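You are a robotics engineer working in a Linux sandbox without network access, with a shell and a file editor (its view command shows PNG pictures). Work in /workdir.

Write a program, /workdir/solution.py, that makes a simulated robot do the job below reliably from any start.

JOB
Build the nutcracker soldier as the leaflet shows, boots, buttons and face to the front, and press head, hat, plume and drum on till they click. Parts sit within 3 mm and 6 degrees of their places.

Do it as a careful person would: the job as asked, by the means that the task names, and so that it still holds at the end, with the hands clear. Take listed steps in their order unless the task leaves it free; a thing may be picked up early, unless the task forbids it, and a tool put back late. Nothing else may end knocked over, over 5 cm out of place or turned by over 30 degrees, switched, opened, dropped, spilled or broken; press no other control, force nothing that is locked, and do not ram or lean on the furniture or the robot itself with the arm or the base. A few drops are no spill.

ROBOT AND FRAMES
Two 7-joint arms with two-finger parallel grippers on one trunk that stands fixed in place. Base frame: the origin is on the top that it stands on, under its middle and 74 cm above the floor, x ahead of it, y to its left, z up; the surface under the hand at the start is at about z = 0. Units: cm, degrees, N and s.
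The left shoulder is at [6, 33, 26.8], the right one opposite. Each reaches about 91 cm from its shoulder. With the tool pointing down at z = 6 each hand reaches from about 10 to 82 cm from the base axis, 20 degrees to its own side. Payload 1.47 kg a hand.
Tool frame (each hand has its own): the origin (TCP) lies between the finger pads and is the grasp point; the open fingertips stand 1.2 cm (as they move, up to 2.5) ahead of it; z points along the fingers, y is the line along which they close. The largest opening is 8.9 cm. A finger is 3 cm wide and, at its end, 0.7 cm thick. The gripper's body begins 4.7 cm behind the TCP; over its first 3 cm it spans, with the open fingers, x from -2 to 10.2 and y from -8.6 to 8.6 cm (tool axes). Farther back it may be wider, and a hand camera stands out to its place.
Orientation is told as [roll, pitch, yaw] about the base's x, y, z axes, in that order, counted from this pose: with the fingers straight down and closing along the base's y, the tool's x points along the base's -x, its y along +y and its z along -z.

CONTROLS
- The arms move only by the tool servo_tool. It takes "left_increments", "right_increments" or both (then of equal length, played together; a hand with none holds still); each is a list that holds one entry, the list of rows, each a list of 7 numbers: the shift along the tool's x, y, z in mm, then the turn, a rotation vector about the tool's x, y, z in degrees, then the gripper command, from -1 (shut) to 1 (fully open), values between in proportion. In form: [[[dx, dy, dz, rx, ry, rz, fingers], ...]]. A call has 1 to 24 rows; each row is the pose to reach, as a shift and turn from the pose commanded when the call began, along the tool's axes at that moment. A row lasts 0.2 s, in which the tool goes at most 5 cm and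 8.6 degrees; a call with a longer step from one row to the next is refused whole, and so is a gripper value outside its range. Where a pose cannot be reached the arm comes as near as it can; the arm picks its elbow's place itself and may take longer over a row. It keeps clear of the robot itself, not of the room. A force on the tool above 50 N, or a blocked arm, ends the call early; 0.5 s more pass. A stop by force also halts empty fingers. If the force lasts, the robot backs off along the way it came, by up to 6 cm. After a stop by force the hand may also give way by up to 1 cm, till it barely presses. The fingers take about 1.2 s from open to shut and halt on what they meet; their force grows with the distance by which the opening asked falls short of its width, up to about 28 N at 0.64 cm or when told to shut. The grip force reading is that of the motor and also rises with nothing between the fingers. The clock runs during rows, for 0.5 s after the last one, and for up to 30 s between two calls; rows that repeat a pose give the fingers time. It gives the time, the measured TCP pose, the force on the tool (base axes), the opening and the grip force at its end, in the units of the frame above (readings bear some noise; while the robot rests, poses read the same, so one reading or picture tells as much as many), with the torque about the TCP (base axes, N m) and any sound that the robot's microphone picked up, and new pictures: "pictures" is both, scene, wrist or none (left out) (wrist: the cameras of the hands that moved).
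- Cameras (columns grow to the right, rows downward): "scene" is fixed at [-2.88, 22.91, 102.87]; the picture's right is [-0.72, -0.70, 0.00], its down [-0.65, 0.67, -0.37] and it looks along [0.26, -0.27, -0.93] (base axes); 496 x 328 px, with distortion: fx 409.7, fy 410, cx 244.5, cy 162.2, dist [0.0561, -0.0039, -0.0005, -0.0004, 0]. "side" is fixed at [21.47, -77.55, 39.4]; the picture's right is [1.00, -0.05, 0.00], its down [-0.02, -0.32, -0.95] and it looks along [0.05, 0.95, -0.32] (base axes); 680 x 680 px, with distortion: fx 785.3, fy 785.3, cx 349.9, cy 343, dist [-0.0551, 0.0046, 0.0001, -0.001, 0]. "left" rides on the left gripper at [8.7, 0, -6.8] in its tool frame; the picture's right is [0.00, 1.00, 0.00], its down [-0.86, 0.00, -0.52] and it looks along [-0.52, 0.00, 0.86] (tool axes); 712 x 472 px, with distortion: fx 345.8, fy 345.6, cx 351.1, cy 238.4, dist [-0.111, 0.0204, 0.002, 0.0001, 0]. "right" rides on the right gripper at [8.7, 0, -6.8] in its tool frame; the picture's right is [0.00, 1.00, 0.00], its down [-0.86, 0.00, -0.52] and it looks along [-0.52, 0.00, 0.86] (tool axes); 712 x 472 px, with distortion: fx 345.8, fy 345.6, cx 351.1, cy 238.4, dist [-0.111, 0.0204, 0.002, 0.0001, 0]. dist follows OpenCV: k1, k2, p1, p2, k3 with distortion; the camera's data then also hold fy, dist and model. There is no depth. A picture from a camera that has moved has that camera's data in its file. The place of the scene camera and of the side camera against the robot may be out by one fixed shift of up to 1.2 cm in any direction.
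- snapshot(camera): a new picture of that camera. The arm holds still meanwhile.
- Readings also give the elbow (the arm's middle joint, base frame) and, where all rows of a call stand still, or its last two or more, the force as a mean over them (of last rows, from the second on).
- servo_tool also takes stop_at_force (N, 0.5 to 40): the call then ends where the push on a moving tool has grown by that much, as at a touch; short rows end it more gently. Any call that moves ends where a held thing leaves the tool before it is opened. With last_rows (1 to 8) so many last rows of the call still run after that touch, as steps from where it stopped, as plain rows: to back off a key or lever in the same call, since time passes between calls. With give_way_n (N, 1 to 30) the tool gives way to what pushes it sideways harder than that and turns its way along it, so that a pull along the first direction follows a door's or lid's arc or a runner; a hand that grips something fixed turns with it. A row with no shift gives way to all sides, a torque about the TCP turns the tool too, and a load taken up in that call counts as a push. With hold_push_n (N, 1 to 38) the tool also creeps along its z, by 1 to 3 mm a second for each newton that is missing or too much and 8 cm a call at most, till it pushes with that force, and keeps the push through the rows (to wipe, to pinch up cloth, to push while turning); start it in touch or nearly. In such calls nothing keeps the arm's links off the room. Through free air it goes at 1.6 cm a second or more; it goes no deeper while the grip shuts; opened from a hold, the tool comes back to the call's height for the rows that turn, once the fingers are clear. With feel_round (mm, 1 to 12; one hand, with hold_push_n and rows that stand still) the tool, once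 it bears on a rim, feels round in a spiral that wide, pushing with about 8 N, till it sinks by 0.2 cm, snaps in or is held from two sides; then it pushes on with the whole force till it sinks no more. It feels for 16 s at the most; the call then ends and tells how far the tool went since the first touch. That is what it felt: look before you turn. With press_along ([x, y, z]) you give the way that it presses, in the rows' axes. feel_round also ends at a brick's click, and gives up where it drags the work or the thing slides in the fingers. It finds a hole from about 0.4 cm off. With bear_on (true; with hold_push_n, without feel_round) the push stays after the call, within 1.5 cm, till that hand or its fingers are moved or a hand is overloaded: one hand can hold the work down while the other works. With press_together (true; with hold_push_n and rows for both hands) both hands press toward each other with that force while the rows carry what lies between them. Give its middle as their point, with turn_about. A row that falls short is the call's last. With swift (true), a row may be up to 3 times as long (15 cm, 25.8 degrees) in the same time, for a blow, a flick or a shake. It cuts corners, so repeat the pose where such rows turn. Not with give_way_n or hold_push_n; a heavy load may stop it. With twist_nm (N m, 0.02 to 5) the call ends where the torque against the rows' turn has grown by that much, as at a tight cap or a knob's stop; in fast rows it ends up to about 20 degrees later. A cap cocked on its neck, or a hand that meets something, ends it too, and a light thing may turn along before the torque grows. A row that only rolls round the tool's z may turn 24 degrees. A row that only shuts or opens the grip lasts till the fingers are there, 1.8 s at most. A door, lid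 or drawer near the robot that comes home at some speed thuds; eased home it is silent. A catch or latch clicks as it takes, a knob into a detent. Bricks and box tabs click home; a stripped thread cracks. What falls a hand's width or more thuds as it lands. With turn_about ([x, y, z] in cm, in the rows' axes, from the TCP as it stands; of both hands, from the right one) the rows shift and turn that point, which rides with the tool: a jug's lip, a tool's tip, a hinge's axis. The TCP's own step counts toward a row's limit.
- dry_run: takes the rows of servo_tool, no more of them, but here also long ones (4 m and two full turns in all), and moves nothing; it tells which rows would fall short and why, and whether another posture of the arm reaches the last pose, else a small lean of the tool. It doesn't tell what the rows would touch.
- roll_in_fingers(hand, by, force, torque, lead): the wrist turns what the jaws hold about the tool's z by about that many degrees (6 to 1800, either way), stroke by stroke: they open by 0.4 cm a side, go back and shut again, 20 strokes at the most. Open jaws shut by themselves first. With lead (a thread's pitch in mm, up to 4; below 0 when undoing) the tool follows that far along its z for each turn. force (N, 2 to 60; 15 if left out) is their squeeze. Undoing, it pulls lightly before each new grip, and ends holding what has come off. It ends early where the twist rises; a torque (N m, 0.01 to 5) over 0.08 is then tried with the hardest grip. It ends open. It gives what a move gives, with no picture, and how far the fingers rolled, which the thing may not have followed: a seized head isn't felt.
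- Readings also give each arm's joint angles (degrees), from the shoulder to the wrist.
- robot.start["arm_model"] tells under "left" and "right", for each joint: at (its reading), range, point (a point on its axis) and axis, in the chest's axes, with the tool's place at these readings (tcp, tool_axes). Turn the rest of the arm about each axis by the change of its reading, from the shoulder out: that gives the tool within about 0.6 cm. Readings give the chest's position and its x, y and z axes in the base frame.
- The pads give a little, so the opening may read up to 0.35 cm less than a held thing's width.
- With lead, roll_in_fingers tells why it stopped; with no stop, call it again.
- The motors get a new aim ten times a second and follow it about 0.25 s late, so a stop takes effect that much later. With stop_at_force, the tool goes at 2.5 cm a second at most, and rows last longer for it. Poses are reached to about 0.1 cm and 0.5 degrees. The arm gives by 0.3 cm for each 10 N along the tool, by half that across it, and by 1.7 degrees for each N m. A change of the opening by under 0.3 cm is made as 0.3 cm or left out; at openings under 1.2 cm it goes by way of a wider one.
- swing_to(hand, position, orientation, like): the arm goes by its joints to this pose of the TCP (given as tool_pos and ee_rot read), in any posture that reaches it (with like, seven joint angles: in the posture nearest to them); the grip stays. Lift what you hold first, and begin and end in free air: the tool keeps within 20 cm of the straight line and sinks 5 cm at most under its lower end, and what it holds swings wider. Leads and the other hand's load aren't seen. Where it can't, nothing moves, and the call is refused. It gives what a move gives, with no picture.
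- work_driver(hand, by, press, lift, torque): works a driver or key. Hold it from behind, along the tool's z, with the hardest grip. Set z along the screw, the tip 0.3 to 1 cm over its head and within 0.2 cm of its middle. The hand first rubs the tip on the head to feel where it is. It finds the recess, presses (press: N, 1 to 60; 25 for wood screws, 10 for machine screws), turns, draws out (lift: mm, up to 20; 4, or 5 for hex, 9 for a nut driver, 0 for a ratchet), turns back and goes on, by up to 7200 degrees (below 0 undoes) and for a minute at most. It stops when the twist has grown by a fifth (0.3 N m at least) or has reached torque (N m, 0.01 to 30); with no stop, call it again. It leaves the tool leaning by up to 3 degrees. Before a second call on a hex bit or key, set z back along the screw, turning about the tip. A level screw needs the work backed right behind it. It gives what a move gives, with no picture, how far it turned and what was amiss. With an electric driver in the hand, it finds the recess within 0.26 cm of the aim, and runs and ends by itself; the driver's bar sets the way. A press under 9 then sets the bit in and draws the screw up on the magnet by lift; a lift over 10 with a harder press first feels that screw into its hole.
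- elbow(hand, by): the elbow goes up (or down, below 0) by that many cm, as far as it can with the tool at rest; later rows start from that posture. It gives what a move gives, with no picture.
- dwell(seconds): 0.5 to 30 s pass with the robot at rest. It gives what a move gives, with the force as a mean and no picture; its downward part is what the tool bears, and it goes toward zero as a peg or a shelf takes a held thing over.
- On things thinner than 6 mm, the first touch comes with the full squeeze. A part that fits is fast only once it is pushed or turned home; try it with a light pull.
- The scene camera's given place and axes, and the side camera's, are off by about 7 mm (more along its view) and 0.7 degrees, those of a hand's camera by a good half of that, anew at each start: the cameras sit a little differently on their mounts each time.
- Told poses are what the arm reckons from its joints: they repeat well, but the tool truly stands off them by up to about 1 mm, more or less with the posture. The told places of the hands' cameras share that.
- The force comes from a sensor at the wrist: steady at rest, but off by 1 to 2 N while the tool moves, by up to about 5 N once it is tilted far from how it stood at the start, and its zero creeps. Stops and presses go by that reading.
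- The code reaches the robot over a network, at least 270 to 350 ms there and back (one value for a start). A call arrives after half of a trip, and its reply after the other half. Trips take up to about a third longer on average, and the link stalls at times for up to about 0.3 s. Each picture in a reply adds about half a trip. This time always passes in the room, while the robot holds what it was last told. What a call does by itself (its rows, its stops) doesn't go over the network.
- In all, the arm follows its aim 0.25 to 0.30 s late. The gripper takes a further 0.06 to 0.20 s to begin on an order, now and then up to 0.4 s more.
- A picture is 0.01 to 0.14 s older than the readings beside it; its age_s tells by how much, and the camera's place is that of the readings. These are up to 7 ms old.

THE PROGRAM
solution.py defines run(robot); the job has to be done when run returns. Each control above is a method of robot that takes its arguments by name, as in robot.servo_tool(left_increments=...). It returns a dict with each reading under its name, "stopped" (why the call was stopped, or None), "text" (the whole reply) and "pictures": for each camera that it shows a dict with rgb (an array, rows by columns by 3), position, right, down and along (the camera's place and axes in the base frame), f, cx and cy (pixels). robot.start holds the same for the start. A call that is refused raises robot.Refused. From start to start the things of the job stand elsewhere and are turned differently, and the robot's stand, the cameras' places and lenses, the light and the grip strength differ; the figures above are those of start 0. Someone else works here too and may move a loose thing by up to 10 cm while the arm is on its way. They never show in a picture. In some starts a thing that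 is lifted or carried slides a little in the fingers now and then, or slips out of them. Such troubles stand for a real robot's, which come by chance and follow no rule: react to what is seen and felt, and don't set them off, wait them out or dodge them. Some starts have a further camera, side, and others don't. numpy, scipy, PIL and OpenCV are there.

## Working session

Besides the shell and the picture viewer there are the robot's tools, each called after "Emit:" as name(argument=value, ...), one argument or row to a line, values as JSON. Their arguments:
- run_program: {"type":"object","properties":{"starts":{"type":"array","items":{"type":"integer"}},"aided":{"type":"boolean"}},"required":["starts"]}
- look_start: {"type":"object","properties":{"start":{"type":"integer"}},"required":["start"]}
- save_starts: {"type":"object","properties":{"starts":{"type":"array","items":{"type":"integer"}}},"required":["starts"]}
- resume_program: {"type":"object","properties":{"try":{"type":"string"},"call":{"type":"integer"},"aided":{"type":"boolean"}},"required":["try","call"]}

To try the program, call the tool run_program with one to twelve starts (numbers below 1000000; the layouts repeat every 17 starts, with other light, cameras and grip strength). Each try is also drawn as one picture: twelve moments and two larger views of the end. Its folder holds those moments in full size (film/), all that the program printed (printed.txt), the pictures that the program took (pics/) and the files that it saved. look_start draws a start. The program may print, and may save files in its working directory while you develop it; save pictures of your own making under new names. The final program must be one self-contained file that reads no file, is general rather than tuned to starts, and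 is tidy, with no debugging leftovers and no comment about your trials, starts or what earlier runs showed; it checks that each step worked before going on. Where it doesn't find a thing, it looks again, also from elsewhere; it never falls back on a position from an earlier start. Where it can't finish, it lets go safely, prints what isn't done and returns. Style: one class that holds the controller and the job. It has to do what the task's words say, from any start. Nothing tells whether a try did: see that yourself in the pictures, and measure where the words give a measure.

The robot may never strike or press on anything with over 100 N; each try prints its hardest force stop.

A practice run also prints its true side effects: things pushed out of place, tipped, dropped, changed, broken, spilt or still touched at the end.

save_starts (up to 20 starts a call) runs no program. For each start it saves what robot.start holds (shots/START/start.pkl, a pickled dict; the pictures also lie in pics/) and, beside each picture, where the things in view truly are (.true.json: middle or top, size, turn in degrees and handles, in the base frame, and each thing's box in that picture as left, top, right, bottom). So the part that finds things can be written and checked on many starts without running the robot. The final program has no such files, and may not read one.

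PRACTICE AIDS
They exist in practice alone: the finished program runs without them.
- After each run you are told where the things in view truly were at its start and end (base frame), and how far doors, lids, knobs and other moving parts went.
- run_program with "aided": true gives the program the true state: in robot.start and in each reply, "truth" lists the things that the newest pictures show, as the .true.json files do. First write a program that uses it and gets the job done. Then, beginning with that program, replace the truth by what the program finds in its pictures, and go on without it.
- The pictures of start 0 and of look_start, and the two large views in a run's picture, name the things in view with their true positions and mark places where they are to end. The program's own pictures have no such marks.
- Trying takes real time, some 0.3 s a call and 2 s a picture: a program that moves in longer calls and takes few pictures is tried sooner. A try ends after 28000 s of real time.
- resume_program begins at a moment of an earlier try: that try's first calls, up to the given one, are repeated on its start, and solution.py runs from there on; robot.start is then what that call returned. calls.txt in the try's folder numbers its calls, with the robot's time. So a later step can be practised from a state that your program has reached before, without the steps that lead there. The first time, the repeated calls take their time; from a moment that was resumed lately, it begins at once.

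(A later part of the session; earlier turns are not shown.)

```bash
cd /workdir/dev; cat p1_class.py p2_motion.py
```

```text
class Builder:
    """The controller of both arms, and the job."""

    def __init__(self, robot):
        self.robot = robot
        self.state = robot.start
        self.arms = {hand: self.read_arm(hand) for hand in HANDS}
        self.asked = {hand: FULL_OPENING for hand in HANDS}
        self.aim = {hand: self.tool(hand) for hand in HANDS}
        self.landings = {hand: 1 for hand in HANDS}
        self.mount = {hand: CAMERA_MOUNT for hand in HANDS}
        self.random = np.random.default_rng(0)
        self.snaps = 0
        self.failures = []
        self.things = {name: Record(name=name, kind=name.split()[-1], shape=SHAPES[name.split()[-1]], pose=None,
                                    views=[], lost=False, studied=False, hand=None, grip=None, taken=None,
                                    seat=None, clicked=False, fault=0.0, corrections=0) for name in THINGS}

    # ------------------------------------------------------------------ arm kinematics

    def read_arm(self, hand):
        """The arm's joints and a cover of balls for its links, from the told model."""
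        start = self.robot.start
        model = start["arm_model"][hand]
        chest = frame(*start["chest axes"], start["chest position"])
        point = transform(chest, model["point"])
        axis = unit(np.array(model["axis"]) @ chest[:3, :3].T)
        tool = chest @ frame(*model["tool_axes"], model["tcp"])
        tool[:3, :3] = Rotation.from_matrix(tool[:3, :3]).as_matrix()
        forearm = unit(axis[4] * np.sign(axis[4] @ (point[4] - point[3])))
        aside = axis * np.sign(axis[0, 2])
        cover = [(0, point[1] + out * aside[1], 5.4) for out in (0.0, 4.5, 9.2)]
        cover += [(1, point[1] + share * (point[2] - point[1]) + out * aside[1], 5.4) for share, out in
                  ((0.2, 9.2), (0.38, 6.5), (0.45, 0.0), (0.65, 0.0), (0.85, 0.0))]
        cover += [(2, point[3] + out * aside[3], 5.4) for out in (0.0, -4.5, -8.8)]
        cover += [(3, point[4] - back * forearm + out * aside[3], 5.0) for back, out in
                  ((30, -8.0), (26, -3.0), (21, 0.0), (16, 0.0))]
        cover += [(4, point[4] - back * forearm + out * aside[5], radius) for back, out, radius in
                  ((11, -2.5, 4.6), (7, -6.5, 4.0), (0, -6.5, 4.6), (0, -2.0, 4.6), (0, 2.0, 4.6))]
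        cover += [(5, point[6] - back * tool[:3, 2], 4.5) for back in (5.5, 10.0)]
        link, centre, radius = map(np.array, zip(*cover))
        skew = np.cross(axis[:, None], -np.eye(3))
        return Record(at=np.array(model["at"]), limits=np.array(model["range"]).T, point=point,
                      axis=axis, skew=skew, tool=tool, link=link, centre=centre, radius=radius)

    def links(self, hand, joints):
        """How each link has moved (n, 7, 4, 4) from the told model, for postures (n, 7)."""
        arm = self.arms[hand]
        angle = np.radians(joints - arm.at)[..., None, None]
        spin = np.eye(3) + np.sin(angle) * arm.skew + (1 - np.cos(angle)) * (arm.skew @ arm.skew)
        moved = np.zeros(joints.shape + (4, 4))
        moved[..., :3, :3] = spin
        moved[..., :3, 3] = arm.point - (spin @ arm.point[..., None])[..., 0]
        moved[..., 3, 3] = 1
        for k in range(1, 7):
            moved[:, k] = moved[:, k - 1] @ moved[:, k]
        return moved

    def arm_balls(self, hand, joints):
        arm = self.arms[hand]
        moved = self.links(hand, joints)[:, arm.link]
        return (moved[..., :3, :3] @ arm.centre[..., None])[..., 0] + moved[..., :3, 3]

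    def solve_arm(self, hand, goals, joints, rounds):
        """Least joint motion from these postures to the goals; gives postures and misses."""
        arm = self.arms[hand]
        for _ in range(rounds):
            moved = self.links(hand, joints)
            tool = moved[:, 6] @ arm.tool
            axis = (moved[..., :3, :3] @ arm.axis[..., None])[..., 0]
            point = (moved[..., :3, :3] @ arm.point[..., None])[..., 0] + moved[..., :3, 3]
            rates = np.concatenate([np.cross(axis, tool[:, None, :3, 3] - point), 20 * axis], -1)
            spin = 0.5 * np.cross(tool[:, :3, :3], goals[:, :3, :3], axis=1).sum(-1)
            miss = np.concatenate([goals[:, :3, 3] - tool[:, :3, 3], 20 * spin], -1)
            gram = np.swapaxes(rates, 1, 2) @ rates + 0.5 * np.eye(6)
            step = np.degrees(rates @ np.linalg.solve(gram, miss[..., None]))[..., 0]
            joints = joints + step / np.maximum(np.abs(step).max(1, keepdims=True) / 30, 1)
        flipped = np.einsum("nij,nij->n", tool[:, :3, :3], goals[:, :3, :3]) < 2
        return joints, np.linalg.norm(miss, axis=1) + 10 * flipped

    def postures(self, hand, goals):
        """Several postures for each goal (n, k, 7), with the elbow swung to either side."""
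        arm = self.arms[hand]
        swings = np.array([0.0, -30.0, 30.0, -60.0, 60.0])
        goals = np.repeat(goals, len(swings), 0)
        wrist = goals[:, :3, 3] - 20 * goals[:, :3, 2] - arm.point[0]
        sense = np.sign(arm.axis[0, 2])
        swing = np.tile(swings, len(goals) // len(swings))
        joints = np.tile([0.0, -10.0, 0.0, 110.0, 0.0, 80.0, 0.0], (len(goals), 1))
        joints[:, 0] = sense * np.degrees(np.arctan2(wrist[:, 1], wrist[:, 0])) + swing
        joints[:, 2] = -0.6 * swing
        left_over = inverse(self.links(hand, joints)[:, 6] @ arm.tool) @ goals
        roll = np.arctan2(left_over[:, 1, 0] - left_over[:, 0, 1], left_over[:, 0, 0] + left_over[:, 1, 1])
        joints[:, 6] = np.degrees(roll) * np.sign(arm.axis[6] @ arm.tool[:3, 2])
        joints, _ = self.solve_arm(hand, goals, joints, 14)
        return wrap(joints).reshape(-1, len(swings), 7)

    # ------------------------------------------------------------------------ planning

    def obstacles(self, skip=()):
        solids = []
        for thing in self.things.values():
            if thing.pose is not None and not thing.hand and thing.name not in skip:
                solids += placed(thing.shape.bounds, thing.pose)
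        return solids

    def robot_balls(self, hand):
        """Balls (n, 4) that cover this arm as it stands, with its hand and load."""
        arm, load = self.arms[hand], self.load(hand)
        balls = hand_balls(self.opening(hand))
        if load:
            balls = np.vstack([balls, self.load_balls(load, load.grip)])
        return np.vstack([
            np.column_stack([self.arm_balls(hand, self.joints(hand)[None])[0], arm.radius]),
            np.column_stack([transform(self.tool(hand), balls[:, :3]), balls[:, 3]])])

    def parked_balls(self, hand):
        return np.column_stack([self.arm_balls(hand, PARKED[None])[0], self.arms[hand].radius])

    @staticmethod
    def load_balls(thing, grip):
        balls = thing.shape.balls
        return np.column_stack([transform(grip, balls[:, :3]), balls[:, 3]])

    def room(self, tools, balls, skip=(), avoid=None, enough=1.0):
        """Least room round balls (n, 4) that ride on each of the tool poses (..., 4, 4)."""
        obstacles, horizon = self.obstacles(skip), balls[:, 3].max() + enough

        def measure(some):
            points = transform(some, balls[:, :3])
            room = np.minimum(distance_to(obstacles, points, horizon), points[..., 2])
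            room = np.minimum(room, distance_to(STAND, points, horizon + 0.6) - 0.6)
            if avoid is not None:
                room = np.minimum(room, self.room_beside(points, avoid) - 1.0)
            return (room - balls[:, 3]).min(-1)

        return in_chunks(measure, tools.reshape(-1, 4, 4), 500).reshape(tools.shape[:-2])

    @staticmethod
    def room_beside(points, balls):
        flat = points.reshape(-1, 3)
        outside = np.maximum(flat.min(0, initial=1e9) - balls[:, :3], balls[:, :3] - flat.max(0, initial=-1e9))
        balls = balls[outside.max(1) < balls[:, 3] + 10]
        room = in_chunks(lambda some: (cdist(some, balls[:, :3]) - balls[:, 3]).min(1, initial=10.0), flat, 5000)
        return room.reshape(points.shape[:-1])

    def strain(self, hand, joints, tools, avoid):
        """A cost for each posture (n, 7), infinite where it is out of range or collides."""
        arm = self.arms[hand]
        slack = np.minimum(joints - arm.limits[0], arm.limits[1] - joints).min(1)
        centres = self.arm_balls(hand, joints)
        outer, radius = centres[:, arm.link > 1], arm.radius[arm.link > 1]
        room = np.minimum(distance_to(self.obstacles() + STAND, outer), outer[..., 2])
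        room = np.minimum(room, self.room_beside(outer, avoid))
        room = (room - radius).min(1) - ARM_MARGIN
        ends = transform(tools, [(0, 0, 0), (0, 0, -9), (9.5, 0, -8), (0, 0, -17), (0, 0, -25)])
        folded = np.linalg.norm(ends[:, :, None] - centres[:, None, arm.link < 2], axis=-1)
        room = np.minimum(room, (folded - [[9], [12], [9.5], [11], [11]]).min((1, 2)))
        cost = (np.maximum(20 - slack, 0) / 10 + np.maximum(3 - room, 0) / 3
                + (joints[:, 2] / 70) ** 2 + (joints[:, 4] / 110) ** 2
                + np.maximum(50 - joints[:, 3], 0) / 15)
        return np.where((slack > 3) & (room > 0), cost, np.inf)

    def follow(self, hand, paths, joints, avoid):
        """Follows dense paths (n, k, 4, 4) from postures (n, 7); gives costs and end postures."""
        cost, joints = np.zeros(len(paths)), joints.copy()
        for k in range(paths.shape[1]):
            alive = np.flatnonzero(np.isfinite(cost))
            if not len(alive):
                break
            reached, miss = self.solve_arm(hand, paths[alive, k], joints[alive], 3)
            smooth = (miss < 0.3) & (np.abs(reached - joints[alive]).max(1) < 35)
            here = np.where(smooth, self.strain(hand, reached, paths[alive, k], avoid), np.inf)
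            cost[alive] = np.maximum(cost[alive], here)
            joints[alive] = reached
        return cost, joints

    def overhead(self, tools, balls, inward):
        """Poses at travelling height from which the tool poses (n, 4, 4) are come down to."""
        lowest = (transform(tools, balls[:, :3])[..., 2] - balls[:, 3]).min(-1)
        rise = np.maximum(TRAVEL_FLOOR - lowest, 0)
        above = tools.copy()
        above[:, 2, 3] += rise
        toward = np.array([30.0, 0.0]) - tools[:, :2, 3]
        above[:, :2, 3] += unit(toward) * np.minimum(
            inward * rise, np.linalg.norm(toward, axis=1))[:, None]
        return above

    def assess(self, hand, paths, balls, avoid):
        """For working paths (n, k, 4, 4): the cost, the pose to swing to and its posture."""
        count = len(paths)
        cost, entry, posture = np.full(count, np.inf), paths[:, 0].copy(), np.zeros((count, 7))
        seeds = self.postures(hand, paths[:, -1])
        owner = np.repeat(np.arange(count), seeds.shape[1])
        backward = densify(paths[:, ::-1], 4.0, 12.0)[owner]
        inner, joints = self.follow(hand, backward, seeds.reshape(-1, 7), avoid)
        for inward in (0.0, 0.6):
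            open_ = np.flatnonzero(np.isfinite(inner) & ~np.isfinite(cost[owner]))
            if not len(open_):
                break
            above = self.overhead(paths[:, 0], balls, inward)
            climb = densify(np.stack([paths[:, 0], above], 1), 3.0, 12.0)
            clear = np.zeros(count, bool)
            wanted = np.unique(owner[open_])
            clear[wanted] = self.room(climb[wanted], balls, avoid=avoid).min(1) > 0.3
            open_ = open_[clear[owner[open_]]]
            outer, high = self.follow(hand, climb[owner[open_]], joints[open_], avoid)
            for k, total, found in zip(owner[open_], np.maximum(inner[open_], outer), high):
                if total < cost[k]:
                    cost[k], entry[k], posture[k] = total, above[k], found
        return cost, entry, posture

    # -------------------------------------------------------------------------- moving

    def tool(self, hand):
        pose = shift(*self.state[hand + "_tool_pos"])
        pose[:3, :3] = Rotation.from_euler("xyz", self.state[hand + "_ee_rot"], degrees=True).as_matrix()
        return pose @ TOOL_DOWN

    def joints(self, hand):
        return np.array(self.state[hand + "_joint angles"], float)

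    def opening(self, hand):
        return float(self.state[hand + "_opening"])

    def force(self, hand):
        return np.array(self.state[hand + "_wrist_force"], float)

    def load(self, hand):
        return next((thing for thing in self.things.values() if thing.hand == hand), None)

    def call(self, control, **arguments):
        """Runs a control, and keeps track of clicks and of what the hands hold."""
        reply = getattr(self.robot, control)(**arguments)
        if "left_tool_pos" in reply:
            self.state = reply
        self.snaps += any(sound in str(reply.get("heard")) for sound in ("snap", "click"))
        for thing in self.things.values():
            if thing.hand:
                thing.pose = self.tool(thing.hand) @ thing.grip
                if self.opening(thing.hand) < 0.4 * thing.shape.width:
                    thing.hand, thing.seat, thing.lost = None, None, True
                    thing.pose = shift(*thing.pose[:2, 3])
        return reply

    def servo(self, hand, poses, **options):
        """Runs rows through these poses, and keeps track of the pose that is commanded.

        The arm lands a little beside its aim each time, so the aim is known better than one
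        reading tells it.
        """
        steps, before = inverse(self.aim[hand]) @ poses, self.force(hand)
        fingers = np.full((len(steps), 1), np.clip(2 * self.asked[hand] / FULL_OPENING - 1, -1, 1))
        rows = np.hstack([10 * steps[:, :3, 3], rotation_vector(steps), fingers]).tolist()
        reply = self.call("servo_tool", **{hand + "_increments": [rows + rows[-1:]]}, **options)
        miss = untwist(inverse(poses[-1]) @ self.tool(hand))
        pushing = max(np.linalg.norm(before), np.linalg.norm(self.force(hand))) > 4
        if reply["stopped"] or np.linalg.norm(miss * [1, 1, 1, 0.2, 0.2, 0.2]) > (1.6 if pushing else 0.35):
            self.aim[hand], self.landings[hand] = self.tool(hand), 1
        elif pushing:
            self.aim[hand] = poses[-1]
        else:
            self.landings[hand] += 1
            self.aim[hand] = poses[-1] @ twist(miss / min(self.landings[hand], 8))
        return reply

    def move(self, hand, waypoints, pace=4.4, pictures="none", **options):
        """Moves the tool in straight lines through the waypoints, 'pace' cm a row; tells if it got through."""
        poses = densify([self.aim[hand], *waypoints], pace, min(7.0, 4 * pace + 1))[1:]
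        while len(poses):
            count = min(len(poses), 23, 1 + np.argmax(np.append(gap(poses[0], poses)[1], 180) > 150))
            now, poses = poses[:count], poses[count:]
            reply = self.servo(hand, now, pictures="none" if len(poses) else pictures, **options)
            if reply["stopped"] or (len(poses) and not self.arrived(hand, now[-1])):
                return False
        return True

    def set_fingers(self, hand, opening):
        self.asked[hand] = opening
        self.servo(hand, self.aim[hand][None], pictures="none")

    def tools_at(self, hand, joints):
        return self.links(hand, joints)[:, 6] @ self.arms[hand].tool

    def swing(self, hand, posture, halvings=2):
        """Goes to a posture by the joints, in two halves if the whole way is refused."""
        pose = self.tools_at(hand, posture[None])[0]
        angles = Rotation.from_matrix((pose @ TOOL_DOWN)[:3, :3]).as_euler("xyz", degrees=True)
        try:
            self.call("swing_to", hand=hand, position=pose[:3, 3].tolist(),
                      orientation=angles.tolist(), like=posture.tolist())
        except self.robot.Refused:
            return halvings > 0 and all(self.swing(hand, each, halvings - 1)
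                                        for each in ((self.joints(hand) + posture) / 2, posture))
        there = self.arrived(hand, pose)
        self.aim[hand], self.landings[hand] = (pose, 5) if there else (self.tool(hand), 1)
        return there

    def arrived(self, hand, pose):
        distance, angle = gap(self.tool(hand), pose)
        return distance < 0.3 and angle < 1.5

    def carried_balls(self, hand):
        balls, load = hand_balls(self.opening(hand)), self.load(hand)
        return np.vstack([balls, self.load_balls(load, load.grip)]) if load else balls

    def straight_route(self, hand, path, entry, avoid):
        """Waypoints to the path's start that need no change of posture, if there are any."""
        here, balls = self.tool(hand), self.carried_balls(hand)
        routes = [[path[0]]]
        for lift in (6.0, 14.0):
            height = max(here[2, 3], path[0][2, 3]) + lift
            routes.append([shift(z=height - here[2, 3]) @ here,
                           shift(z=height - path[0][2, 3]) @ path[0], path[0]])
        routes.append([self.overhead(here[None], balls, 0.0)[0], entry, path[0]])
        for route in routes:
            poses = densify([here, *route], 1.5, 6.0)
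            room = self.room(poses, balls, avoid=avoid, enough=2.5)
            from_ends = np.minimum(*(np.linalg.norm(poses[:, :3, 3] - end[:3, 3], axis=1)
                                     + 0.15 * gap(end, poses)[1] for end in (here, path[0])))
            if (room < np.minimum(min(room[0], room[-1], 0.6) - 0.15 + 0.2 * from_ends, 2.0)).any():
                continue
            dense = densify([here, *route, *path[1:]], 4.0, 12.0)[1:]
            cost = self.follow(hand, dense[None], self.joints(hand)[None], avoid)[0][0]
            if cost < 2.6:
                return route
        return None

    def climb(self, hand, avoid):
        """Takes the hand up to travelling height."""
        here, balls = self.tool(hand), self.carried_balls(hand)
        routes = [[self.overhead(here[None], balls, inward)[0]] for inward in (0.0, 0.6)]
        if gap(here, routes[0][0])[0] < 1.0:
            return
        back = here @ shift(z=-6.0)
        routes += [[back, self.overhead(back[None], balls, inward)[0]] for inward in (0.0, 0.6)]

        def fault(route):
            poses = densify([here, *route], 2.0, 12.0)[1:]
            cost = self.follow(hand, poses[None], self.joints(hand)[None], avoid)[0][0]
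            return 10 * max(-self.room(poses, balls, avoid=avoid).min(), 0) + np.isinf(cost)

        self.move(hand, min(routes, key=fault))

    def swing_room(self, hand, postures, avoid):
        """The least room round the hand and the arm on a swing through these postures."""
        joints = np.vstack([np.linspace(first, last, 3 + int(np.abs(last - first).max() / 6))
                            for first, last in zip(postures, postures[1:])])[1:-1]
        arm, tools = self.arms[hand], self.tools_at(hand, joints)
        centres = self.arm_balls(hand, joints)[:, arm.link > 1]
        room = np.minimum(self.room_beside(centres, avoid), distance_to(self.obstacles() + STAND, centres))
        return min(self.room(tools, self.carried_balls(hand), avoid=avoid, enough=3.0).min(),
                   (room - arm.radius[arm.link > 1]).min(), tools[:, 2, 3].min() - 20)

    def swing_over(self, hand, posture, avoid):
        """Changes posture at travelling height, in a higher or wider arc if need be."""
        here = self.joints(hand)
        detours = [[]] + [[(here + posture) / 2 - [out, back, 0, up, 0, 0, 0]]
                          for out, back, up in ((0, 0, 20), (0, 15, 20), (25, 0, 25), (35, 15, 35), (0, 20, 50))]
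        rooms = []
        for detour in detours:
            rooms.append(self.swing_room(hand, [here, *detour, posture], avoid))
            if rooms[-1] > 2:
                break
        return max(rooms) > 0 and all(self.swing(hand, each) for each in [*detours[np.argmax(rooms)], posture])

    def parked(self, hand):
        return np.abs(self.joints(hand) - PARKED)[:6].max() < 20

    def park(self, hand):
        if not self.parked(hand):
            avoid = self.robot_balls(OTHER[hand])
            self.climb(hand, avoid)
            self.swing_over(hand, np.append(PARKED[:6], self.joints(hand)[6].clip(-160, 160)), avoid)

    def travel(self, hand, plan, pictures="none"):
        """Brings the hand to the start of a planned path."""
        avoid = self.robot_balls(OTHER[hand])
        route = self.straight_route(hand, plan.path, plan.entry, avoid)
        if route is None:
            self.climb(hand, avoid)
            if not self.swing_over(hand, plan.posture, avoid):
                return False
            route = [plan.path[0]]
        self.move(hand, route, pictures=pictures)
        return self.arrived(hand, plan.path[0])

    def cheapest(self, hand, paths, costs, balls, avoid, batch=24):
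        """The best of these paths (n, k, 4, 4) that the arm can follow, or None."""
        best = None
        order = np.argsort(costs)
        order = order[np.isfinite(costs[order])]
        for first in range(0, min(len(order), 12 * batch), batch):
            some = order[first:first + batch]
            if best and costs[some[0]] + 0.5 > best.cost:
                break
            strain, entry, posture = self.assess(hand, paths[some], balls, avoid)
            k = np.argmin(strain + costs[some])
            if strain[k] + costs[some[k]] < (best.cost if best else np.inf):
                best = Record(hand=hand, index=some[k], path=paths[some[k]], entry=entry[k],
                              posture=posture[k], cost=strain[k] + costs[some[k]])
        return best

    def viewpoints(self, hand, target, headings, slopes, distances, raised=8.0):
        """Tool poses from which the camera sees the target, a little above the fingers."""
        grid = np.stack(np.meshgrid(headings, slopes, distances, indexing="ij"), -1).reshape(-1, 3)
        poses = []
        for heading, slope, distance in grid:
            level = turn(Z, heading) @ frame(Y, Z, X, np.zeros(3))
            poses.append(shift(*target) @ level @ turn(X, slope) @ shift(z=-distance)
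                         @ turn(X, -raised) @ inverse(self.mount[hand]))
        return np.array(poses), grid
```

```bash
cd /workdir/dev; cat p3_vision.py
```

```text
    # -------------------------------------------------------------------------- seeing

    def view_from(self, hand, picture):
        """A picture of this hand's camera, with what of the robot is in its way."""
        robot = STAND + [one for each in HANDS for one in placed(hand_solids(self.opening(each)), self.tool(each))]
        for each in HANDS:
            for centre in self.arm_balls(each, self.joints(each)[None])[0]:
                robot += placed([LINK], shift(*centre))
        return Record(hand=hand, tool=self.tool(hand), rgb=picture["rgb"], robot=robot, off=np.eye(4),
                      focal=np.array([picture["f"], picture.get("fy", picture["f"])]),
                      middle=np.array([picture["cx"], picture["cy"]]),
                      distortion=picture.get("dist", [0.0] * 5), costs=None)

    def camera(self, view):
        return view.tool @ self.mount[view.hand] @ view.off

    def opaque(self, skip=()):
        return [thing for thing in self.things.values()
                if thing.pose is not None and thing.name not in skip and thing.name != "glass"]

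    def backdrop(self, views, skip=()):
        """Works out what each view would show without the skipped things."""
        for view in views:
            if view.costs is None:
                depth, paint, _ = cast(view.robot, self.camera(view), GRID.reshape(-1, 2))
                view.bare = (np.float32(depth.reshape(GRID.shape[:2]) * in_picture(view, GRID, 1)),
                             np.uint8(paint.reshape(GRID.shape[:2])))
            view.depth, view.behind = view.bare[0].copy(), view.bare[1].copy()
            view.depth[0, 0], view.owner = 0, np.full(GRID.shape[:2], -1, np.int8)
            for thing in self.opaque(skip):
                self.cover(view, thing)
            if view.costs is None:
                rate_colours(view)

    def cover(self, view, thing, solids=None):
        """Adds a thing, or some of its solids, to what the view is known to show."""
        corners = transform(inverse(self.camera(view)) @ thing.pose, thing.shape.corners)
        cells = (corners[:, :2] / np.maximum(corners[:, 2:], 0.1) - GRID[0, 0]) / GRID_STEP
        (left, top), (right, bottom) = np.maximum([cells.min(0), cells.max(0) + 2], 0).astype(int)
        box = np.s_[top:bottom, left:right]
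        if GRID[box].size:
            solids = placed(solids or thing.shape.solids, thing.pose)
            depth, paint, _ = cast(solids, self.camera(view), GRID[box].reshape(-1, 2))
            nearer = (depth < view.depth[box].ravel() - 0.01).reshape(view.depth[box].shape)
            view.depth[box][nearer], view.owner[box][nearer] = depth[nearer.ravel()], THINGS.index(thing.name)
            view.behind[box][nearer] = np.minimum(paint, ANY)[nearer.ravel()]

    def likeness(self, shape_, poses, views, thinning=1):
        """For each pose, how well the shape explains the views, and how much of it they show."""
        points = transform(poses, shape_.points[::thinning]).astype(np.float32)
        total, shown = np.zeros((2, len(poses)))
        for view in views:
            camera = self.camera(view)
            cells, depth = grid_cells(camera, points)
            gain, free = gain_at(view, shape_.paints[::thinning], cells, depth)
            eyes = transform(inverse(poses), camera[:3, 3])
            facing = np.sum(shape_.normals[::thinning] * (eyes[:, None] - shape_.points[::thinning]), -1)
            facing *= shape_.exposed[((eyes - shape_.points.mean(0)) @ DIRECTIONS.T).argmax(1), ::thinning]
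            area = np.maximum(facing, 0) / depth ** 3 * (thinning * (shape_.grain / GRID_STEP) ** 2)
            total += (gain * area).sum(1)
            shown += (free * area).sum(1)
        return total, shown

    def key_spots(self, paints, height, views, region, size=0.0):
        """The places of a region ((x0, x1), (y0, y1)) where paints stand out most at this height."""
        places = np.stack(np.meshgrid(*(np.arange(*span, 0.5) for span in region), [height]), -1)[:, :, 0]
        total = np.zeros(places.shape[:2])
        for view in views:
            cells = grid_cells(self.camera(view), places)
            total += np.max([gain_at(view, paint, *cells)[0] for paint in paints], axis=0).clip(-0.7)
        total = ndimage.gaussian_filter(total, max(1.5, 0.4 * size))
        peaks = (total == ndimage.maximum_filter(total, 5)) & (total >= min(0.2 * total.max(), total.max()))
        return places[peaks][np.argsort(-total[peaks])[:8], :2]

    def refine_rests(self, shape_, rests, spread, views):
        """Improves rests by random search; gives the poses of the best few that differ."""
        tilts = shape_.tilts if spread[3] else (0, 0)
        rests = np.tile(rests, (1 + 600 // len(rests), 1)).astype(float)
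        rests[:, :2] += spread[:2] * self.random.normal(size=(len(rests), 2))
        merit = self.likeness(shape_, resting(shape_, rests), views, 6)[0]
        for keep, scale, thinning in ((14, 1, 6), (10, 0.7, 4), (6, 0.4, 2), (6, 0.3, 2), (4, 0.12, 1)):
            rests = rests[distinct(shape_, resting(shape_, rests), merit, keep)]
            noise = np.insert(self.random.normal(size=(len(rests), 24, 5)), 0, 0, axis=1)
            rests = rests[:, None] + scale * noise * spread
            rests[..., 3] = rests[..., 3].clip(*tilts)
            merit = self.likeness(shape_, resting(shape_, rests.reshape(-1, 5)), views, thinning)[0]
            merit = merit.reshape(len(rests), -1)
            rests, merit = rests[np.arange(len(rests)), merit.argmax(1)], merit.max(1)
            if scale == 0.4 and shape_.tilts and not shape_.turns_freely:
                rests = np.array([(*rest[:3], np.clip(rest[3] + lean, *tilts), spin)
                                  for rest in rests[np.argsort(-merit)[:2]]
                                  for lean in ((0, -10, 10) if spread[3] else (0,)) for spin in range(0, 360, 10)])
                merit = self.likeness(shape_, resting(shape_, rests), views, thinning)[0]
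        return resting(shape_, rests)

    def guesses(self, thing, views, region):
        """Likely poses of a thing in a region, standing, lying or in the rack, the best first."""
        shape_, poses = thing.shape, []
        paints, height = shape_.key
        turns, swivel = ([0], 0) if shape_.turns_freely else (np.arange(0, 360, 20), 15)
        stands = [pose for stand in self.rack_stands(thing) for pose in stand @ spins(Z, turns)]
        if stands and thing.name in ("staff", "plume"):
            merit, shown = self.likeness(shape_, np.array(stands), views)
            if (merit / (shown + 1)).max() > 0.3:
                return stands[merit.argmax()][None]
        if thing.name == "leaflet":
            rests = product(*(np.arange(*span, 1.5) for span in region), range(-105, -70, 6), [0], [0])
            poses += list(self.refine_rests(shape_, np.array(list(rests)), (0.7, 0.7, 3, 0, 0), views))
        elif thing.name not in ("staff", "plume"):
            size = np.ptp(shape_.corners[:, 0])
            spots = self.key_spots(paints, height, views, region, size)
            rests = np.array([(*spot, heading, 0, 0) for spot in spots for heading in turns])
            wide = max(0.5, size / 7)
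            poses += list(self.refine_rests(shape_, rests, (wide, wide, swivel, 0, 0), views))
        if shape_.tilts:
            spots = self.key_spots(paints, max(shape_.width / 2, 1.0), views, region)
            tilts = (65, 90, 110) if np.ptp(shape_.tilts) > 50 else (90,)
            rests = np.array([(*spot, heading, tilt, spin) for spot in spots for heading in range(0, 360, 20)
                              for tilt in tilts for spin in (0, 90, 180, 270)[:len(turns)]])
            poses += list(self.refine_rests(shape_, rests, (0.6, 0.6, 10, 6, 2 * swivel), views))
        poses = np.array(poses + stands + [pose for seat in self.free_seats(thing)
                                           for pose in self.goal(seat) @ spins(Z, turns)])
        merit = self.likeness(shape_, poses, views)[0]
        best = distinct(shape_, poses, merit, 4)
        return poses[best[merit[best] >= min(0.6 * merit.max(), merit.max())]]

    def choose(self, thing, poses, views):
        """Gives the thing that pose which, once fitted, agrees best in colours and edges.

        Tells whether that agreement is good enough to trust.
        """
        results = []
        for pose in poses:
            self.shift_stack(thing, pose)
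            share = self.fit([self.at_rest(thing)], views, (4, 2))[0]
            merit, shown = self.likeness(thing.shape, thing.pose[None], views)
            results.append((merit[0] * share, thing.pose, share > 0.5 and merit[0] > 0.3 * shown[0] + 30))
        _, pose, trusted = max(results, key=lambda result: result[0])
        self.shift_stack(thing, pose)
        return trusted

    def find_spin(self, thing, views):
        """Turns a part about its axis to where its marks agree best with the views."""
        if thing.shape.marks:
            self.backdrop(views, skip=[thing.name])
            for view in views:
                self.cover(view, thing, thing.shape.body)
            poses = thing.pose @ spins(Z, np.arange(0, 360, 3))
            merit = self.likeness(thing.shape.marks, poses, views)[0]
            thing.pose = poses[ndimage.gaussian_filter1d(merit, 0.7, mode="wrap").argmax()]

    def rack_stands(self, thing):
        """The poses in which the rack's holes hold this thing."""
        rack = self.things["rack"].pose
        if rack is None or thing.kind not in RACK_HOLES:
            return []
        return [rack @ shift(x, *RACK_HOLES[thing.kind]) for x in (-3, 3)]

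    def free_seats(self, thing):
        """The seats for this kind of part that are empty and whose base is in place."""
        return [seat for seat in STEPS.get(thing.kind, [])
                if (seat.base == "plinth" or self.things[seat.base].seat)
                and all(other.seat is not seat for other in self.things.values())]

    def stack(self, thing):
        """A thing and all that is seated on it, each base before what it bears."""
        return [thing] + [rider for other in self.things.values() if other.seat and other.seat.base == thing.name
                          for rider in self.stack(other)]

    def shift_stack(self, thing, pose):
        step = pose @ inverse(thing.pose)
        for rider in self.stack(thing):
            rider.pose = step @ rider.pose

    def at_rest(self, thing):
        """A thing that rests, and how far it may be off: seated, standing, set in a hole or lying."""
        middle, axis = transform(thing.pose, (0, 0, thing.shape.height / 2)), thing.pose[:3, 2]
        if thing.seat:
            pivot, slack = thing.pose @ shift(z=thing.shape.joint), thing.shape.play
        elif abs(axis[2]) > 0.999 and (not thing.shape.tilts or transform(thing.pose, thing.shape.corners)[:, 2].min() < 0.1):
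            pivot, slack = shift(*middle), (1, 1, 0.004, 0.03, 0.03, 15)
        elif abs(axis[2]) > 0.97:
            pivot, slack = thing.pose @ shift(z=1.2), (0.2, 0.2, 0.06, 1.5, 1.5, 15)
        else:
            level = unit(np.cross(Z, axis))
            pivot, slack = frame(level, np.cross(axis, level), axis, middle), (0.5, 0.12, 0.5, 2.5, 5, 15)
        return Record(things=self.stack(thing), frame=pivot, slack=slack)

    def fit(self, groups, views, reaches, calibrate=False):
        """Fits groups of things to the edges in the views; gives each one's share of edges found.

        The things of a group move as one, with a slack along and about the axes of its frame.
        With calibrate, each picture and each camera's mount may be slightly off as well.
        """
        count = len(groups)
        frames = ([group.frame for group in groups] + [view.off for view in views]
                  + [self.mount[hand] for hand in HANDS])
        priors = frames[:count] + [np.eye(4) if calibrate else view.off for view in views] + frames[-2:]
        members = [(g, thing, inverse(group.frame) @ thing.pose)
                   for g, group in enumerate(groups) for thing in group.things]
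        for reach in reaches:
            give = 1.0 if calibrate else 1e-3
            stiffness = np.concatenate([*(group.slack for group in groups),
                                        *[give * ARM_SLACK * (0.4 if reach > 4 else 1)] * len(views),
                                        *[give * MOUNT_SLACK] * 2]) ** -2.0
            scene = [one for thing in self.opaque() for one in placed(thing.shape.solids, thing.pose)]
            matches = []
            for (v, view), (g, thing, _) in product(enumerate(views), members):
                edges = model_edges(placed(thing.shape.solids, thing.pose), scene + view.robot, view, self.camera(view))
                if len(edges.spots) >= 8:
                    match_edges(view, edges, reach)
                    edges.points = transform(inverse(frames[g]), edges.points)
                    matches.append((view, edges, (g, count + v, count + len(views) + HANDS.index(view.hand))))
            for width in np.maximum(reach / np.array([2.5, 4.0, 6.0]), 0.6):
                normal = np.diag(stiffness)
                pull = -stiffness * np.concatenate([untwist(inverse(a) @ b) for a, b in zip(priors, frames)])
                for view, edges, (g, v, m) in matches:
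                    rates = edge_rates(view, edges, inverse(view.tool @ frames[m] @ frames[v]) @ frames[g])
                    slots = np.add.outer(6 * np.array([g, v, m]), np.arange(6)).ravel()
                    weight = EDGE_WEIGHT * edges.weight / (1 + (edges.miss / width) ** 2) ** 1.5
                    normal[np.ix_(slots, slots)] += rates.T @ (weight[:, None] * rates)
                    pull[slots] += rates.T @ (weight * edges.miss)
                steps = np.linalg.solve(normal, pull).reshape(-1, 6)
                frames = [pose @ twist(step) for pose, step in zip(frames, steps)]
            for g, thing, offset in members:
                thing.pose = frames[g] @ offset
            if calibrate:
                self.mount.update(zip(HANDS, frames[-2:]))
                for view, pose in zip(views, frames[count:]):
                    view.off = pose
        hits = [[] for _ in groups]
        for _, edges, (g, _, _) in matches:
            hits[g].extend((np.abs(edges.miss) < 1.2) & (edges.weight > 0.2))
        return [np.mean(each) if len(each) > 12 else 0.0 for each in hits]

    def find_all(self, views):
        """Finds every thing in the survey views, and with that the true mounts of the cameras."""
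        self.backdrop(views)
        for thing in self.things.values():
            poses = self.guesses(thing, views, REGIONS.get(thing.name, PARTS_REGION))
            thing.pose, thing.views = poses[0], list(views)
            if thing.name == "leaflet":
                slabs = [self.things["rack"], self.things["plinth"]]
                self.fit([self.at_rest(slab) for slab in slabs], views, (10, 7, 5, 3), calibrate=True)
                self.fit([self.at_rest(thing)], views, (8, 5, 3))
                self.backdrop(views, skip=("rack", "plinth"))
                for slab in slabs:
                    self.face_right_way(slab, views)
                self.backdrop(views)
            elif thing.name != "glass":
                thing.lost = bool(thing.shape.tilts) and not self.choose(thing, poses, views)
                for view in views:
                    self.cover(view, thing)
        for thing in self.things.values():
            if thing.kind in STEPS:
                self.find_spin(thing, views)
        self.fit([self.at_rest(thing) for thing in self.things.values() if thing.name not in REGIONS and not thing.lost],
                 views, (3, 2), calibrate=True)

    def face_right_way(self, thing, views):
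        """Tells a slab from the same turned by half a turn, by its holes and what stands in them."""
        poses = thing.pose @ spins(Z, [0, 180])
        if thing.name == "rack":
            merit = [self.likeness(SHAPES["staff"], pose @ [shift(x, 7, 0.5) for x in (-3, 3)], views)[0].max()
                     for pose in poses]
        else:
            merit = self.likeness(thing.shape.marks, poses, views)[0]
        thing.pose = poses[np.argmax(merit)]
```

```bash
cd /workdir/dev; cat p4_job.py
```

```text
    # ------------------------------------------------------------------- keeping track

    def picture(self, hand):
        if hand not in self.state.get("pictures", {}):
            self.state = {**self.state, "pictures": self.call("snapshot", camera=hand)["pictures"]}
        return self.view_from(hand, self.state["pictures"][hand])

    def observe(self, hand):
        """Takes in this hand's newest picture, and notes things that have left their places."""
        view = self.picture(hand)
        self.backdrop([view])
        gain = (view.costs[TABLE] - np.take_along_axis(view.costs, view.behind[None], 0)[0]).clip(-3, 3)
        shown = [(view.owner == number) & ~np.isin(view.behind, (WHITE, SKIN)) for number in range(len(THINGS))]
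        for thing, cells in zip(self.things.values(), shown):
            if not (thing.hand or thing.seat or thing.name in REGIONS) and cells.sum() > 250:
                thing.lost |= gain[cells].mean(dtype=float) < -0.5 and self.has_moved(thing, view)
        return view

    def has_moved(self, thing, view):
        """Whether the view shows that a thing is gone from its place, or lies beside it."""
        self.backdrop([view], skip=[thing.name])
        steps = np.array(list(product(np.arange(-3, 3.1, 0.4) + 0.2, np.arange(-3, 3.1, 0.4) + 0.2, [0])))
        merit, shown = self.likeness(thing.shape, moved_by([thing.pose] * len(steps), steps), [view], 3)
        near = np.abs(steps).max(1) < 0.5
        area = shown[near].mean()
        if area < 100 or merit[near].max() > max(-0.3 * area, merit.max() - 0.4 * area):
            return False
        return merit.max() > 0.3 * area or self.edges_shown(thing, view) < 0.4

    def edges_shown(self, thing, view):
        """The share of a thing's edges that the view shows where they are expected."""
        pose = thing.pose
        share = self.fit([Record(things=[thing], frame=pose, slack=(0.1, 0.1, 0.1, 1, 1, 3))], [view], (4, 2))[0]
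        thing.pose = pose
        return share

    def refind(self, thing, views, within):
        """Looks for a thing round its last place; it stays lost if the views do not show it."""
        last = thing.pose
        region = [(max(low, at - within), min(high, at + within)) for (low, high), at in zip(PARTS_REGION, last[:2, 3])]
        self.backdrop(views, skip=[other.name for other in self.stack(thing) + self.lost_things()])
        poses = self.guesses(thing, views, region)
        if not thing.shape.tilts:
            poses = poses[:1] @ spins(Z, [0, 180])
            poses = poses[[np.argmin(gap(last, poses)[1])]]
        thing.lost, thing.views, thing.studied = not self.choose(thing, poses, views), list(views), False
        if thing.lost:
            self.shift_stack(thing, last)
            return
        for seat in self.free_seats(thing):
            if np.linalg.norm(self.goal(seat)[:3, 3] - thing.pose[:3, 3]) < 0.8 and thing.pose[2, 2] > 0.97:
                thing.seat, thing.fault = seat, 1.0

    def lost_things(self):
        return [thing for thing in self.things.values() if thing.lost]

    def views_of(self, target, headings, slope=55, distance=26):
        """Pictures of a place from these headings, by the loaded hand or else the handier one."""
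        views = []
        hands = [hand for hand in HANDS if self.load(hand)] or HANDS
        for heading in headings:
            plans = []
            for hand in hands:
                poses, grid = self.viewpoints(hand, target, heading + np.arange(-45, 46, 15),
                                              (slope, slope + 15), (distance, distance + 5, distance + 12))
                balls = self.carried_balls(hand)
                costs = np.abs(grid - [heading, slope, distance]) @ [1 / 30, 1 / 15, 1 / 6] + self.parked(hand)
                costs[self.room(poses, balls, enough=2.0) < 1.5] = np.inf
                plans.append(self.cheapest(hand, poses[:, None], costs, balls, self.parked_balls(OTHER[hand])))
            plan = min(filter(None, plans), key=lambda each: each.cost, default=None)
            if plan:
                self.park(OTHER[plan.hand])
                if self.travel(plan.hand, plan, "wrist"):
                    views.append(self.picture(plan.hand))
        return views

    def recover(self):
        """Finds lost things again, near their last places or else anywhere on the table."""
        for thing in self.lost_things():
            views = self.views_of(thing.pose[:3, 3] * [1, 1, 0], (0, 120, 240))
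            if len(views) > 1:
                self.refind(thing, views, 13.0)
        if self.lost_things():
            views = self.survey()
            for thing in self.lost_things():
                self.refind(thing, views, 100.0)

    def facing(self, thing):
        """The heading along which a camera looks at a thing's marks."""
        toward = thing.pose[:3, :3] @ (0.6 * Z - thing.shape.front[0])
        return np.degrees(np.arctan2(toward[1], toward[0]))

    def study(self, thing):
        """Measures closely which way a loose part is turned, from where its marks show."""
        for _ in range(2 * bool(thing.shape.marks)):
            before = thing.pose
            views = self.views_of(transform(before, (0, 0, thing.shape.marks.points[:, 2].mean())),
                                  self.facing(thing) + np.array([-35, 35]), 40, 18)
            thing.lost = any(self.has_moved(thing, view) for view in views)
            if thing.lost:
                return
            thing.views = views if len(views) > 1 else thing.views + views
            self.fit([self.at_rest(thing)], thing.views, (6, 3))
            self.find_spin(thing, thing.views)
            self.fit([self.at_rest(thing)], thing.views, (3, 2))
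            if gap(before, thing.pose)[1] < 30:
                break
        thing.studied = True

    def inspect(self, thing, view):
        """Corrects a part's pose with a close view, or notes that it is not there."""
        thing.lost |= self.has_moved(thing, view)
        if not thing.lost:
            thing.views = thing.views[-7:] + [view]
            self.fit([self.at_rest(thing)], thing.views, (4, 2))

    def held(self, thing, slack):
        """A held part, with its slack across the pads, along the closing line and along its axis."""
        tool, axis = self.tool(thing.hand), thing.pose[:3, 2]
        pads = transform(tool, (0, 0, fingertip(thing.shape.width) - 1.2))
        middle = thing.pose[:3, 3] + axis * (axis @ (pads - thing.pose[:3, 3]))
        across = unit(np.cross(tool[:3, 1], axis))
        return Record(things=[thing], frame=frame(across, np.cross(axis, across), axis, middle), slack=slack)

    def check_grip(self, thing, view):
        """Measures how a part sits in the fingers; tells whether it is there."""
        before = thing.pose = self.tool(thing.hand) @ thing.taken
        self.backdrop([view], skip=[thing.name])
        group = self.held(thing, SLIPPED)
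        steps = np.zeros((1, 6))
        for scale in (1.0, 0.4, 0.15):
            steps = steps + np.insert(self.random.normal(size=(150, 6)), 0, 0, axis=0) * SLIPPED * scale
            poses = np.array([group.frame @ twist(step) @ inverse(group.frame) @ before for step in steps])
            merit, shown = self.likeness(thing.shape, poses, [view], 2)
            best = np.argmax(merit / (shown + 0.3 * shown[0] + 1) - 0.02 * np.sum((steps / SLIPPED) ** 2, 1))
            steps = steps[best]
        thing.pose = poses[best]
        loose = self.fit([self.held(thing, SLIPPED)], [view], (6, 3, 2))[0], thing.pose
        thing.pose = before
        firm = self.fit([self.held(thing, FIRM)], [view], (5, 3, 2))[0], thing.pose
        share, thing.pose = loose if loose[0] > firm[0] + 0.12 else firm
        thing.grip = inverse(self.tool(thing.hand)) @ thing.pose
        return share > 0.4

    def check_base(self, seat, view):
        """Measures where the base of a seat stands; tells whether it was seen."""
        base = self.things[seat.base]
        share = self.fit([self.at_rest(self.things["plinth"] if base.seat else base)], [view], (8, 4, 2))[0]
        if base.seat:
            self.fit([Record(things=[base], frame=base.pose, slack=(0.05, 0.05, 0.005, 0.1, 0.1, 1.0))], [view], (3, 2))
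        return share > 0.45

    def survey_views(self, hand, stations):
        views = []
        self.park(OTHER[hand])
        for x, y, heading in stations:
            pose = shift(x, y, 36) @ turn(Z, heading) @ TOOL_DOWN
            plan = self.cheapest(hand, pose[None, None], np.zeros(1), self.carried_balls(hand),
                                 self.robot_balls(OTHER[hand]))
            if plan and self.travel(hand, plan, "wrist"):
                views.append(self.picture(hand))
        return views

    def survey(self):
        """Pictures of the whole table, from each hand in turn."""
        stations = np.array([(24, 14, 0), (28, 24, 90), (32, 22, 180), (28, 32, 270)])
        return self.survey_views("left", stations) + self.survey_views("right", stations * [1, -1, -1])

    # --------------------------------------------------------------- planning a transfer

    def goal(self, seat):
        return self.things[seat.base].pose @ seat.offset if seat.base else seat.offset

    def way_out(self, seat):
        return self.goal(seat)[:3, :3] @ seat.way if seat.base else Z

    def tightness(self, tools, thing, wider, least):
        """A cost for each tool pose (..., 4, 4) by the room round a hand that opens at a part."""
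        width = thing.shape.width
        closed = hand_balls(width)
        balls = np.vstack([hand_balls(width + wider), closed[closed[:, 2] > fingertip(width) - 0.5]])
        room = self.room(tools, balls, skip=[thing.name])
        return np.where(room > least, np.maximum(0.9 - room, 0) + 5 * np.maximum(0.25 - room, 0), np.inf)

    def pick_paths(self, thing, tools):
        """For grasps (n, 4, 4): look from above, come in along the fingers, grip and lift."""
        balls = hand_balls(thing.shape.width + GAPE)
        back = tools @ shift(z=-7.0)
        lowest = (transform(back, balls[:, :3])[..., 2] - balls[:, 3]).min(-1)
        look = moved_by(back, np.outer(np.maximum(11 - lowest, 0.5), Z))
        return np.stack([look, back, tools @ shift(z=-3.0), tools, moved_by(tools, 4 * Z)], 1)

    def place_paths(self, seat, tools):
        """For the tool's poses (n, 4, 4) at a seat: look, hover, push home and draw back."""
        goal = self.goal(seat)
        way = self.way_out(seat)
        outward = unit((goal[:3, 3] - transform(self.things["plinth"].pose, (0, 0.8, 0))) * [1, 1, 0])
        aside = 1.2 * outward * (seat.base == "plinth" and abs(seat.offset[0, 3]) > 1)
        hover = moved_by(tools, (seat.depth + 0.4) * way)
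        return np.stack([moved_by(hover, 1.2 * way + 1.2 * Z + aside), hover, tools, tools @ shift(z=-6.0)], 1)

    def path_costs(self, hand, thing, paths, wider):
        """What it costs this arm to follow paths (n, k, 4, 4) while the other one is parked."""
        balls = hand_balls(thing.shape.width + wider)
        cost = np.full(len(paths), np.inf)
        clear = self.room(densify(paths, 3.5, 15.0), balls, skip=[thing.name]).min(1) > 0.05
        if clear.any():
            cost[clear] = self.assess(hand, paths[clear], balls, self.parked_balls(OTHER[hand]))[0]
        for failed_hand, tool in self.failures:
            distance, angle = gap(tool, paths[:, -2])
            cost += 2.0 * (failed_hand == hand) * (distance < 2) * (angle < 20)
        return cost

    def plan_transfer(self, thing, seats):
        """The best hand, grasp and seat for a part, or None if no single grasp will do."""
        grasps, own = grasp_choices(thing.shape, thing.pose)
        poses = [thing.pose] + [self.goal(seat) for seat in seats]
        costs, usable = np.full((len(poses),) + own.shape, np.inf), np.isfinite(own)
        costs[0][usable] = own[usable] + self.tightness(poses[0] @ grasps[usable], thing, GAPE, 0.12)
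        usable = np.isfinite(costs[0])
        index, pairs, twirls = np.arange(costs.size).reshape(costs.shape), [], []
        for stage, seat in enumerate(seats, 1):
            free = seat.any_spin or (thing.shape.turns_freely and seat.base)
            wanted = np.broadcast_to(usable.any(1, keepdims=True), own.shape) if free else usable
            costs[stage][wanted] = self.tightness(poses[stage] @ grasps[wanted], thing, RELEASE, 0.12)
            twirls += [(stage, twirl) for twirl in range(len(AZIMUTHS) if free else 1)]
        for stage, twirl in twirls:
            both = np.stack([index[0], np.roll(index[stage], twirl, axis=1)], -1)
            best = costs.ravel()[both].sum(-1).argmin(-1)
            pairs.append(np.take_along_axis(both, best[..., None, None], 2).reshape(-1, 2))
        pairs = np.vstack(pairs)
        pairs = pairs[np.isfinite(costs.ravel()[pairs].sum(1))]
        strain = np.full((2, costs.size), np.nan)
        resting_hand = np.array([[0.4 * self.parked(hand)] for hand in HANDS])
        while len(pairs):
            total = (costs.ravel() + np.nan_to_num(strain, nan=0.5, posinf=np.inf))[:, pairs].sum(2) + resting_hand
            side, best = np.unravel_index(total.argmin(), total.shape)
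            if np.isinf(total[side, best]):
                break
            if not np.isnan(strain[side, pairs[best]]).any():
                return Record(hand=HANDS[side], cost=total[side, best], seat=seats[pairs[best, 1] // own.size - 1],
                              grasp=grasps.reshape(-1, 4, 4)[pairs[best, 0]])
            queue = pairs[np.argsort(total[side])[:np.isfinite(total[side]).sum()]].ravel()
            queue = np.array(list(dict.fromkeys(queue[np.isnan(strain[side, queue])]))[:48])
            for stage in np.unique(queue // own.size):
                some = queue[queue // own.size == stage]
                tools = poses[stage] @ grasps.reshape(-1, 4, 4)[some % own.size]
                paths = self.place_paths(seats[stage - 1], tools) if stage else self.pick_paths(thing, tools)
                strain[side, some] = self.path_costs(HANDS[side], thing, paths, RELEASE if stage else GAPE)
        return None

    def open_spots(self, thing):
        """The freest place of the table on either side of the robot."""
        places = np.stack(np.meshgrid(np.arange(16, 46, 2), np.arange(-24, 37, 2), [2.0]), -1).reshape(-1, 3)
        room = distance_to(self.obstacles([thing.name]) + STAND, places, 15.0) - 0.05 * np.abs(places[:, 0] - 28)
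        best = [np.argmax(room - 100 * (side * places[:, 1] < 0)) for side in (1, -1)]
        return [shift(*places[k, :2]) for k in best if room[k] > thing.shape.height / 2 + 2]

    def stands(self, thing):
        """Seats in which a part can stand upright to be gripped anew: the rack, or the table."""
        if thing.kind not in RACK_HOLES:
            return [seat_on(None, spot, 0.3, any_spin=True) for spot in self.open_spots(thing)]
        y, z = RACK_HOLES[thing.kind]
        seats = [seat_on("rack", shift(x, y, z), RACK_TOP - z, any_spin=True) for x in (-3, 3)]
        mouths = np.array([transform(self.goal(seat), (0, 0, seat.depth + 1)) for seat in seats])
        return [seat for seat, room in zip(seats, distance_to(self.obstacles(["rack"]), mouths)) if room > 2.5]

    def beds(self, thing):
        """Seats in which a part that lies is laid down again in the open, at any heading."""
        spin = np.degrees(np.arctan2(*thing.pose[2, :2]))
        poses = resting(thing.shape, np.array([(0, 0, 0, tilt, spin) for tilt in range(75, 106)], float))
        lying = poses[transform(poses, (0, 0, thing.shape.height / 2))[:, 2].argmin()]
        return [seat_on(None, spot @ heading @ lying, 0.3)
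                for spot in self.open_spots(thing) for heading in spins(Z, np.arange(0, 360, 45))]

    def plan_from(self, thing, pose, seats):
        """What it would cost to take a part from this pose to one of the seats."""
        actual, thing.pose = thing.pose, pose
        plan = self.plan_transfer(thing, seats)
        thing.pose = actual
        return plan.cost if plan else np.inf

    def plan_step(self, thing, seats):
        """The next transfer of a part: to one of its seats, or to where it can be gripped anew."""
        plans = [self.plan_transfer(thing, seats)]
        if plans[0] and plans[0].cost < 5.5:
            return plans[0]
        stands = self.stands(thing)
        plans.append(self.plan_transfer(thing, stands))
        if plans[1]:
            plans[1].cost += 3.5
        elif not plans[0] and abs(thing.pose[2, 2]) < 0.97:
            for bed in self.beds(thing):
                plans.append(self.plan_transfer(thing, [bed]))
                if plans[-1]:
                    plans[-1].cost += min(self.plan_from(thing, bed.offset, seats),
                                          self.plan_from(thing, bed.offset, stands) + 3.5)
        return min((plan for plan in plans if plan and np.isfinite(plan.cost)),
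                   key=lambda plan: plan.cost, default=None)

    def first_of(self, parts, seats):
        """Which of two like parts goes first, and into which seat, so that both go most easily."""
        if len(parts) == 1:
            return parts[0], seats
        options = []
        for (first, second), (mine, other) in product((parts, parts[::-1]), (seats, seats[::-1])):
            actual, cost = first.pose, min(self.plan_from(first, first.pose, [mine]), 9)
            if cost == 9 and not self.plan_transfer(first, self.stands(first)):
                cost = 20
            first.pose = self.goal(mine)
            options.append((cost + min(self.plan_from(second, second.pose, [other]), 9), first, [mine]))
            first.pose = actual
        return min(options, key=lambda option: option[0])[1:]
```

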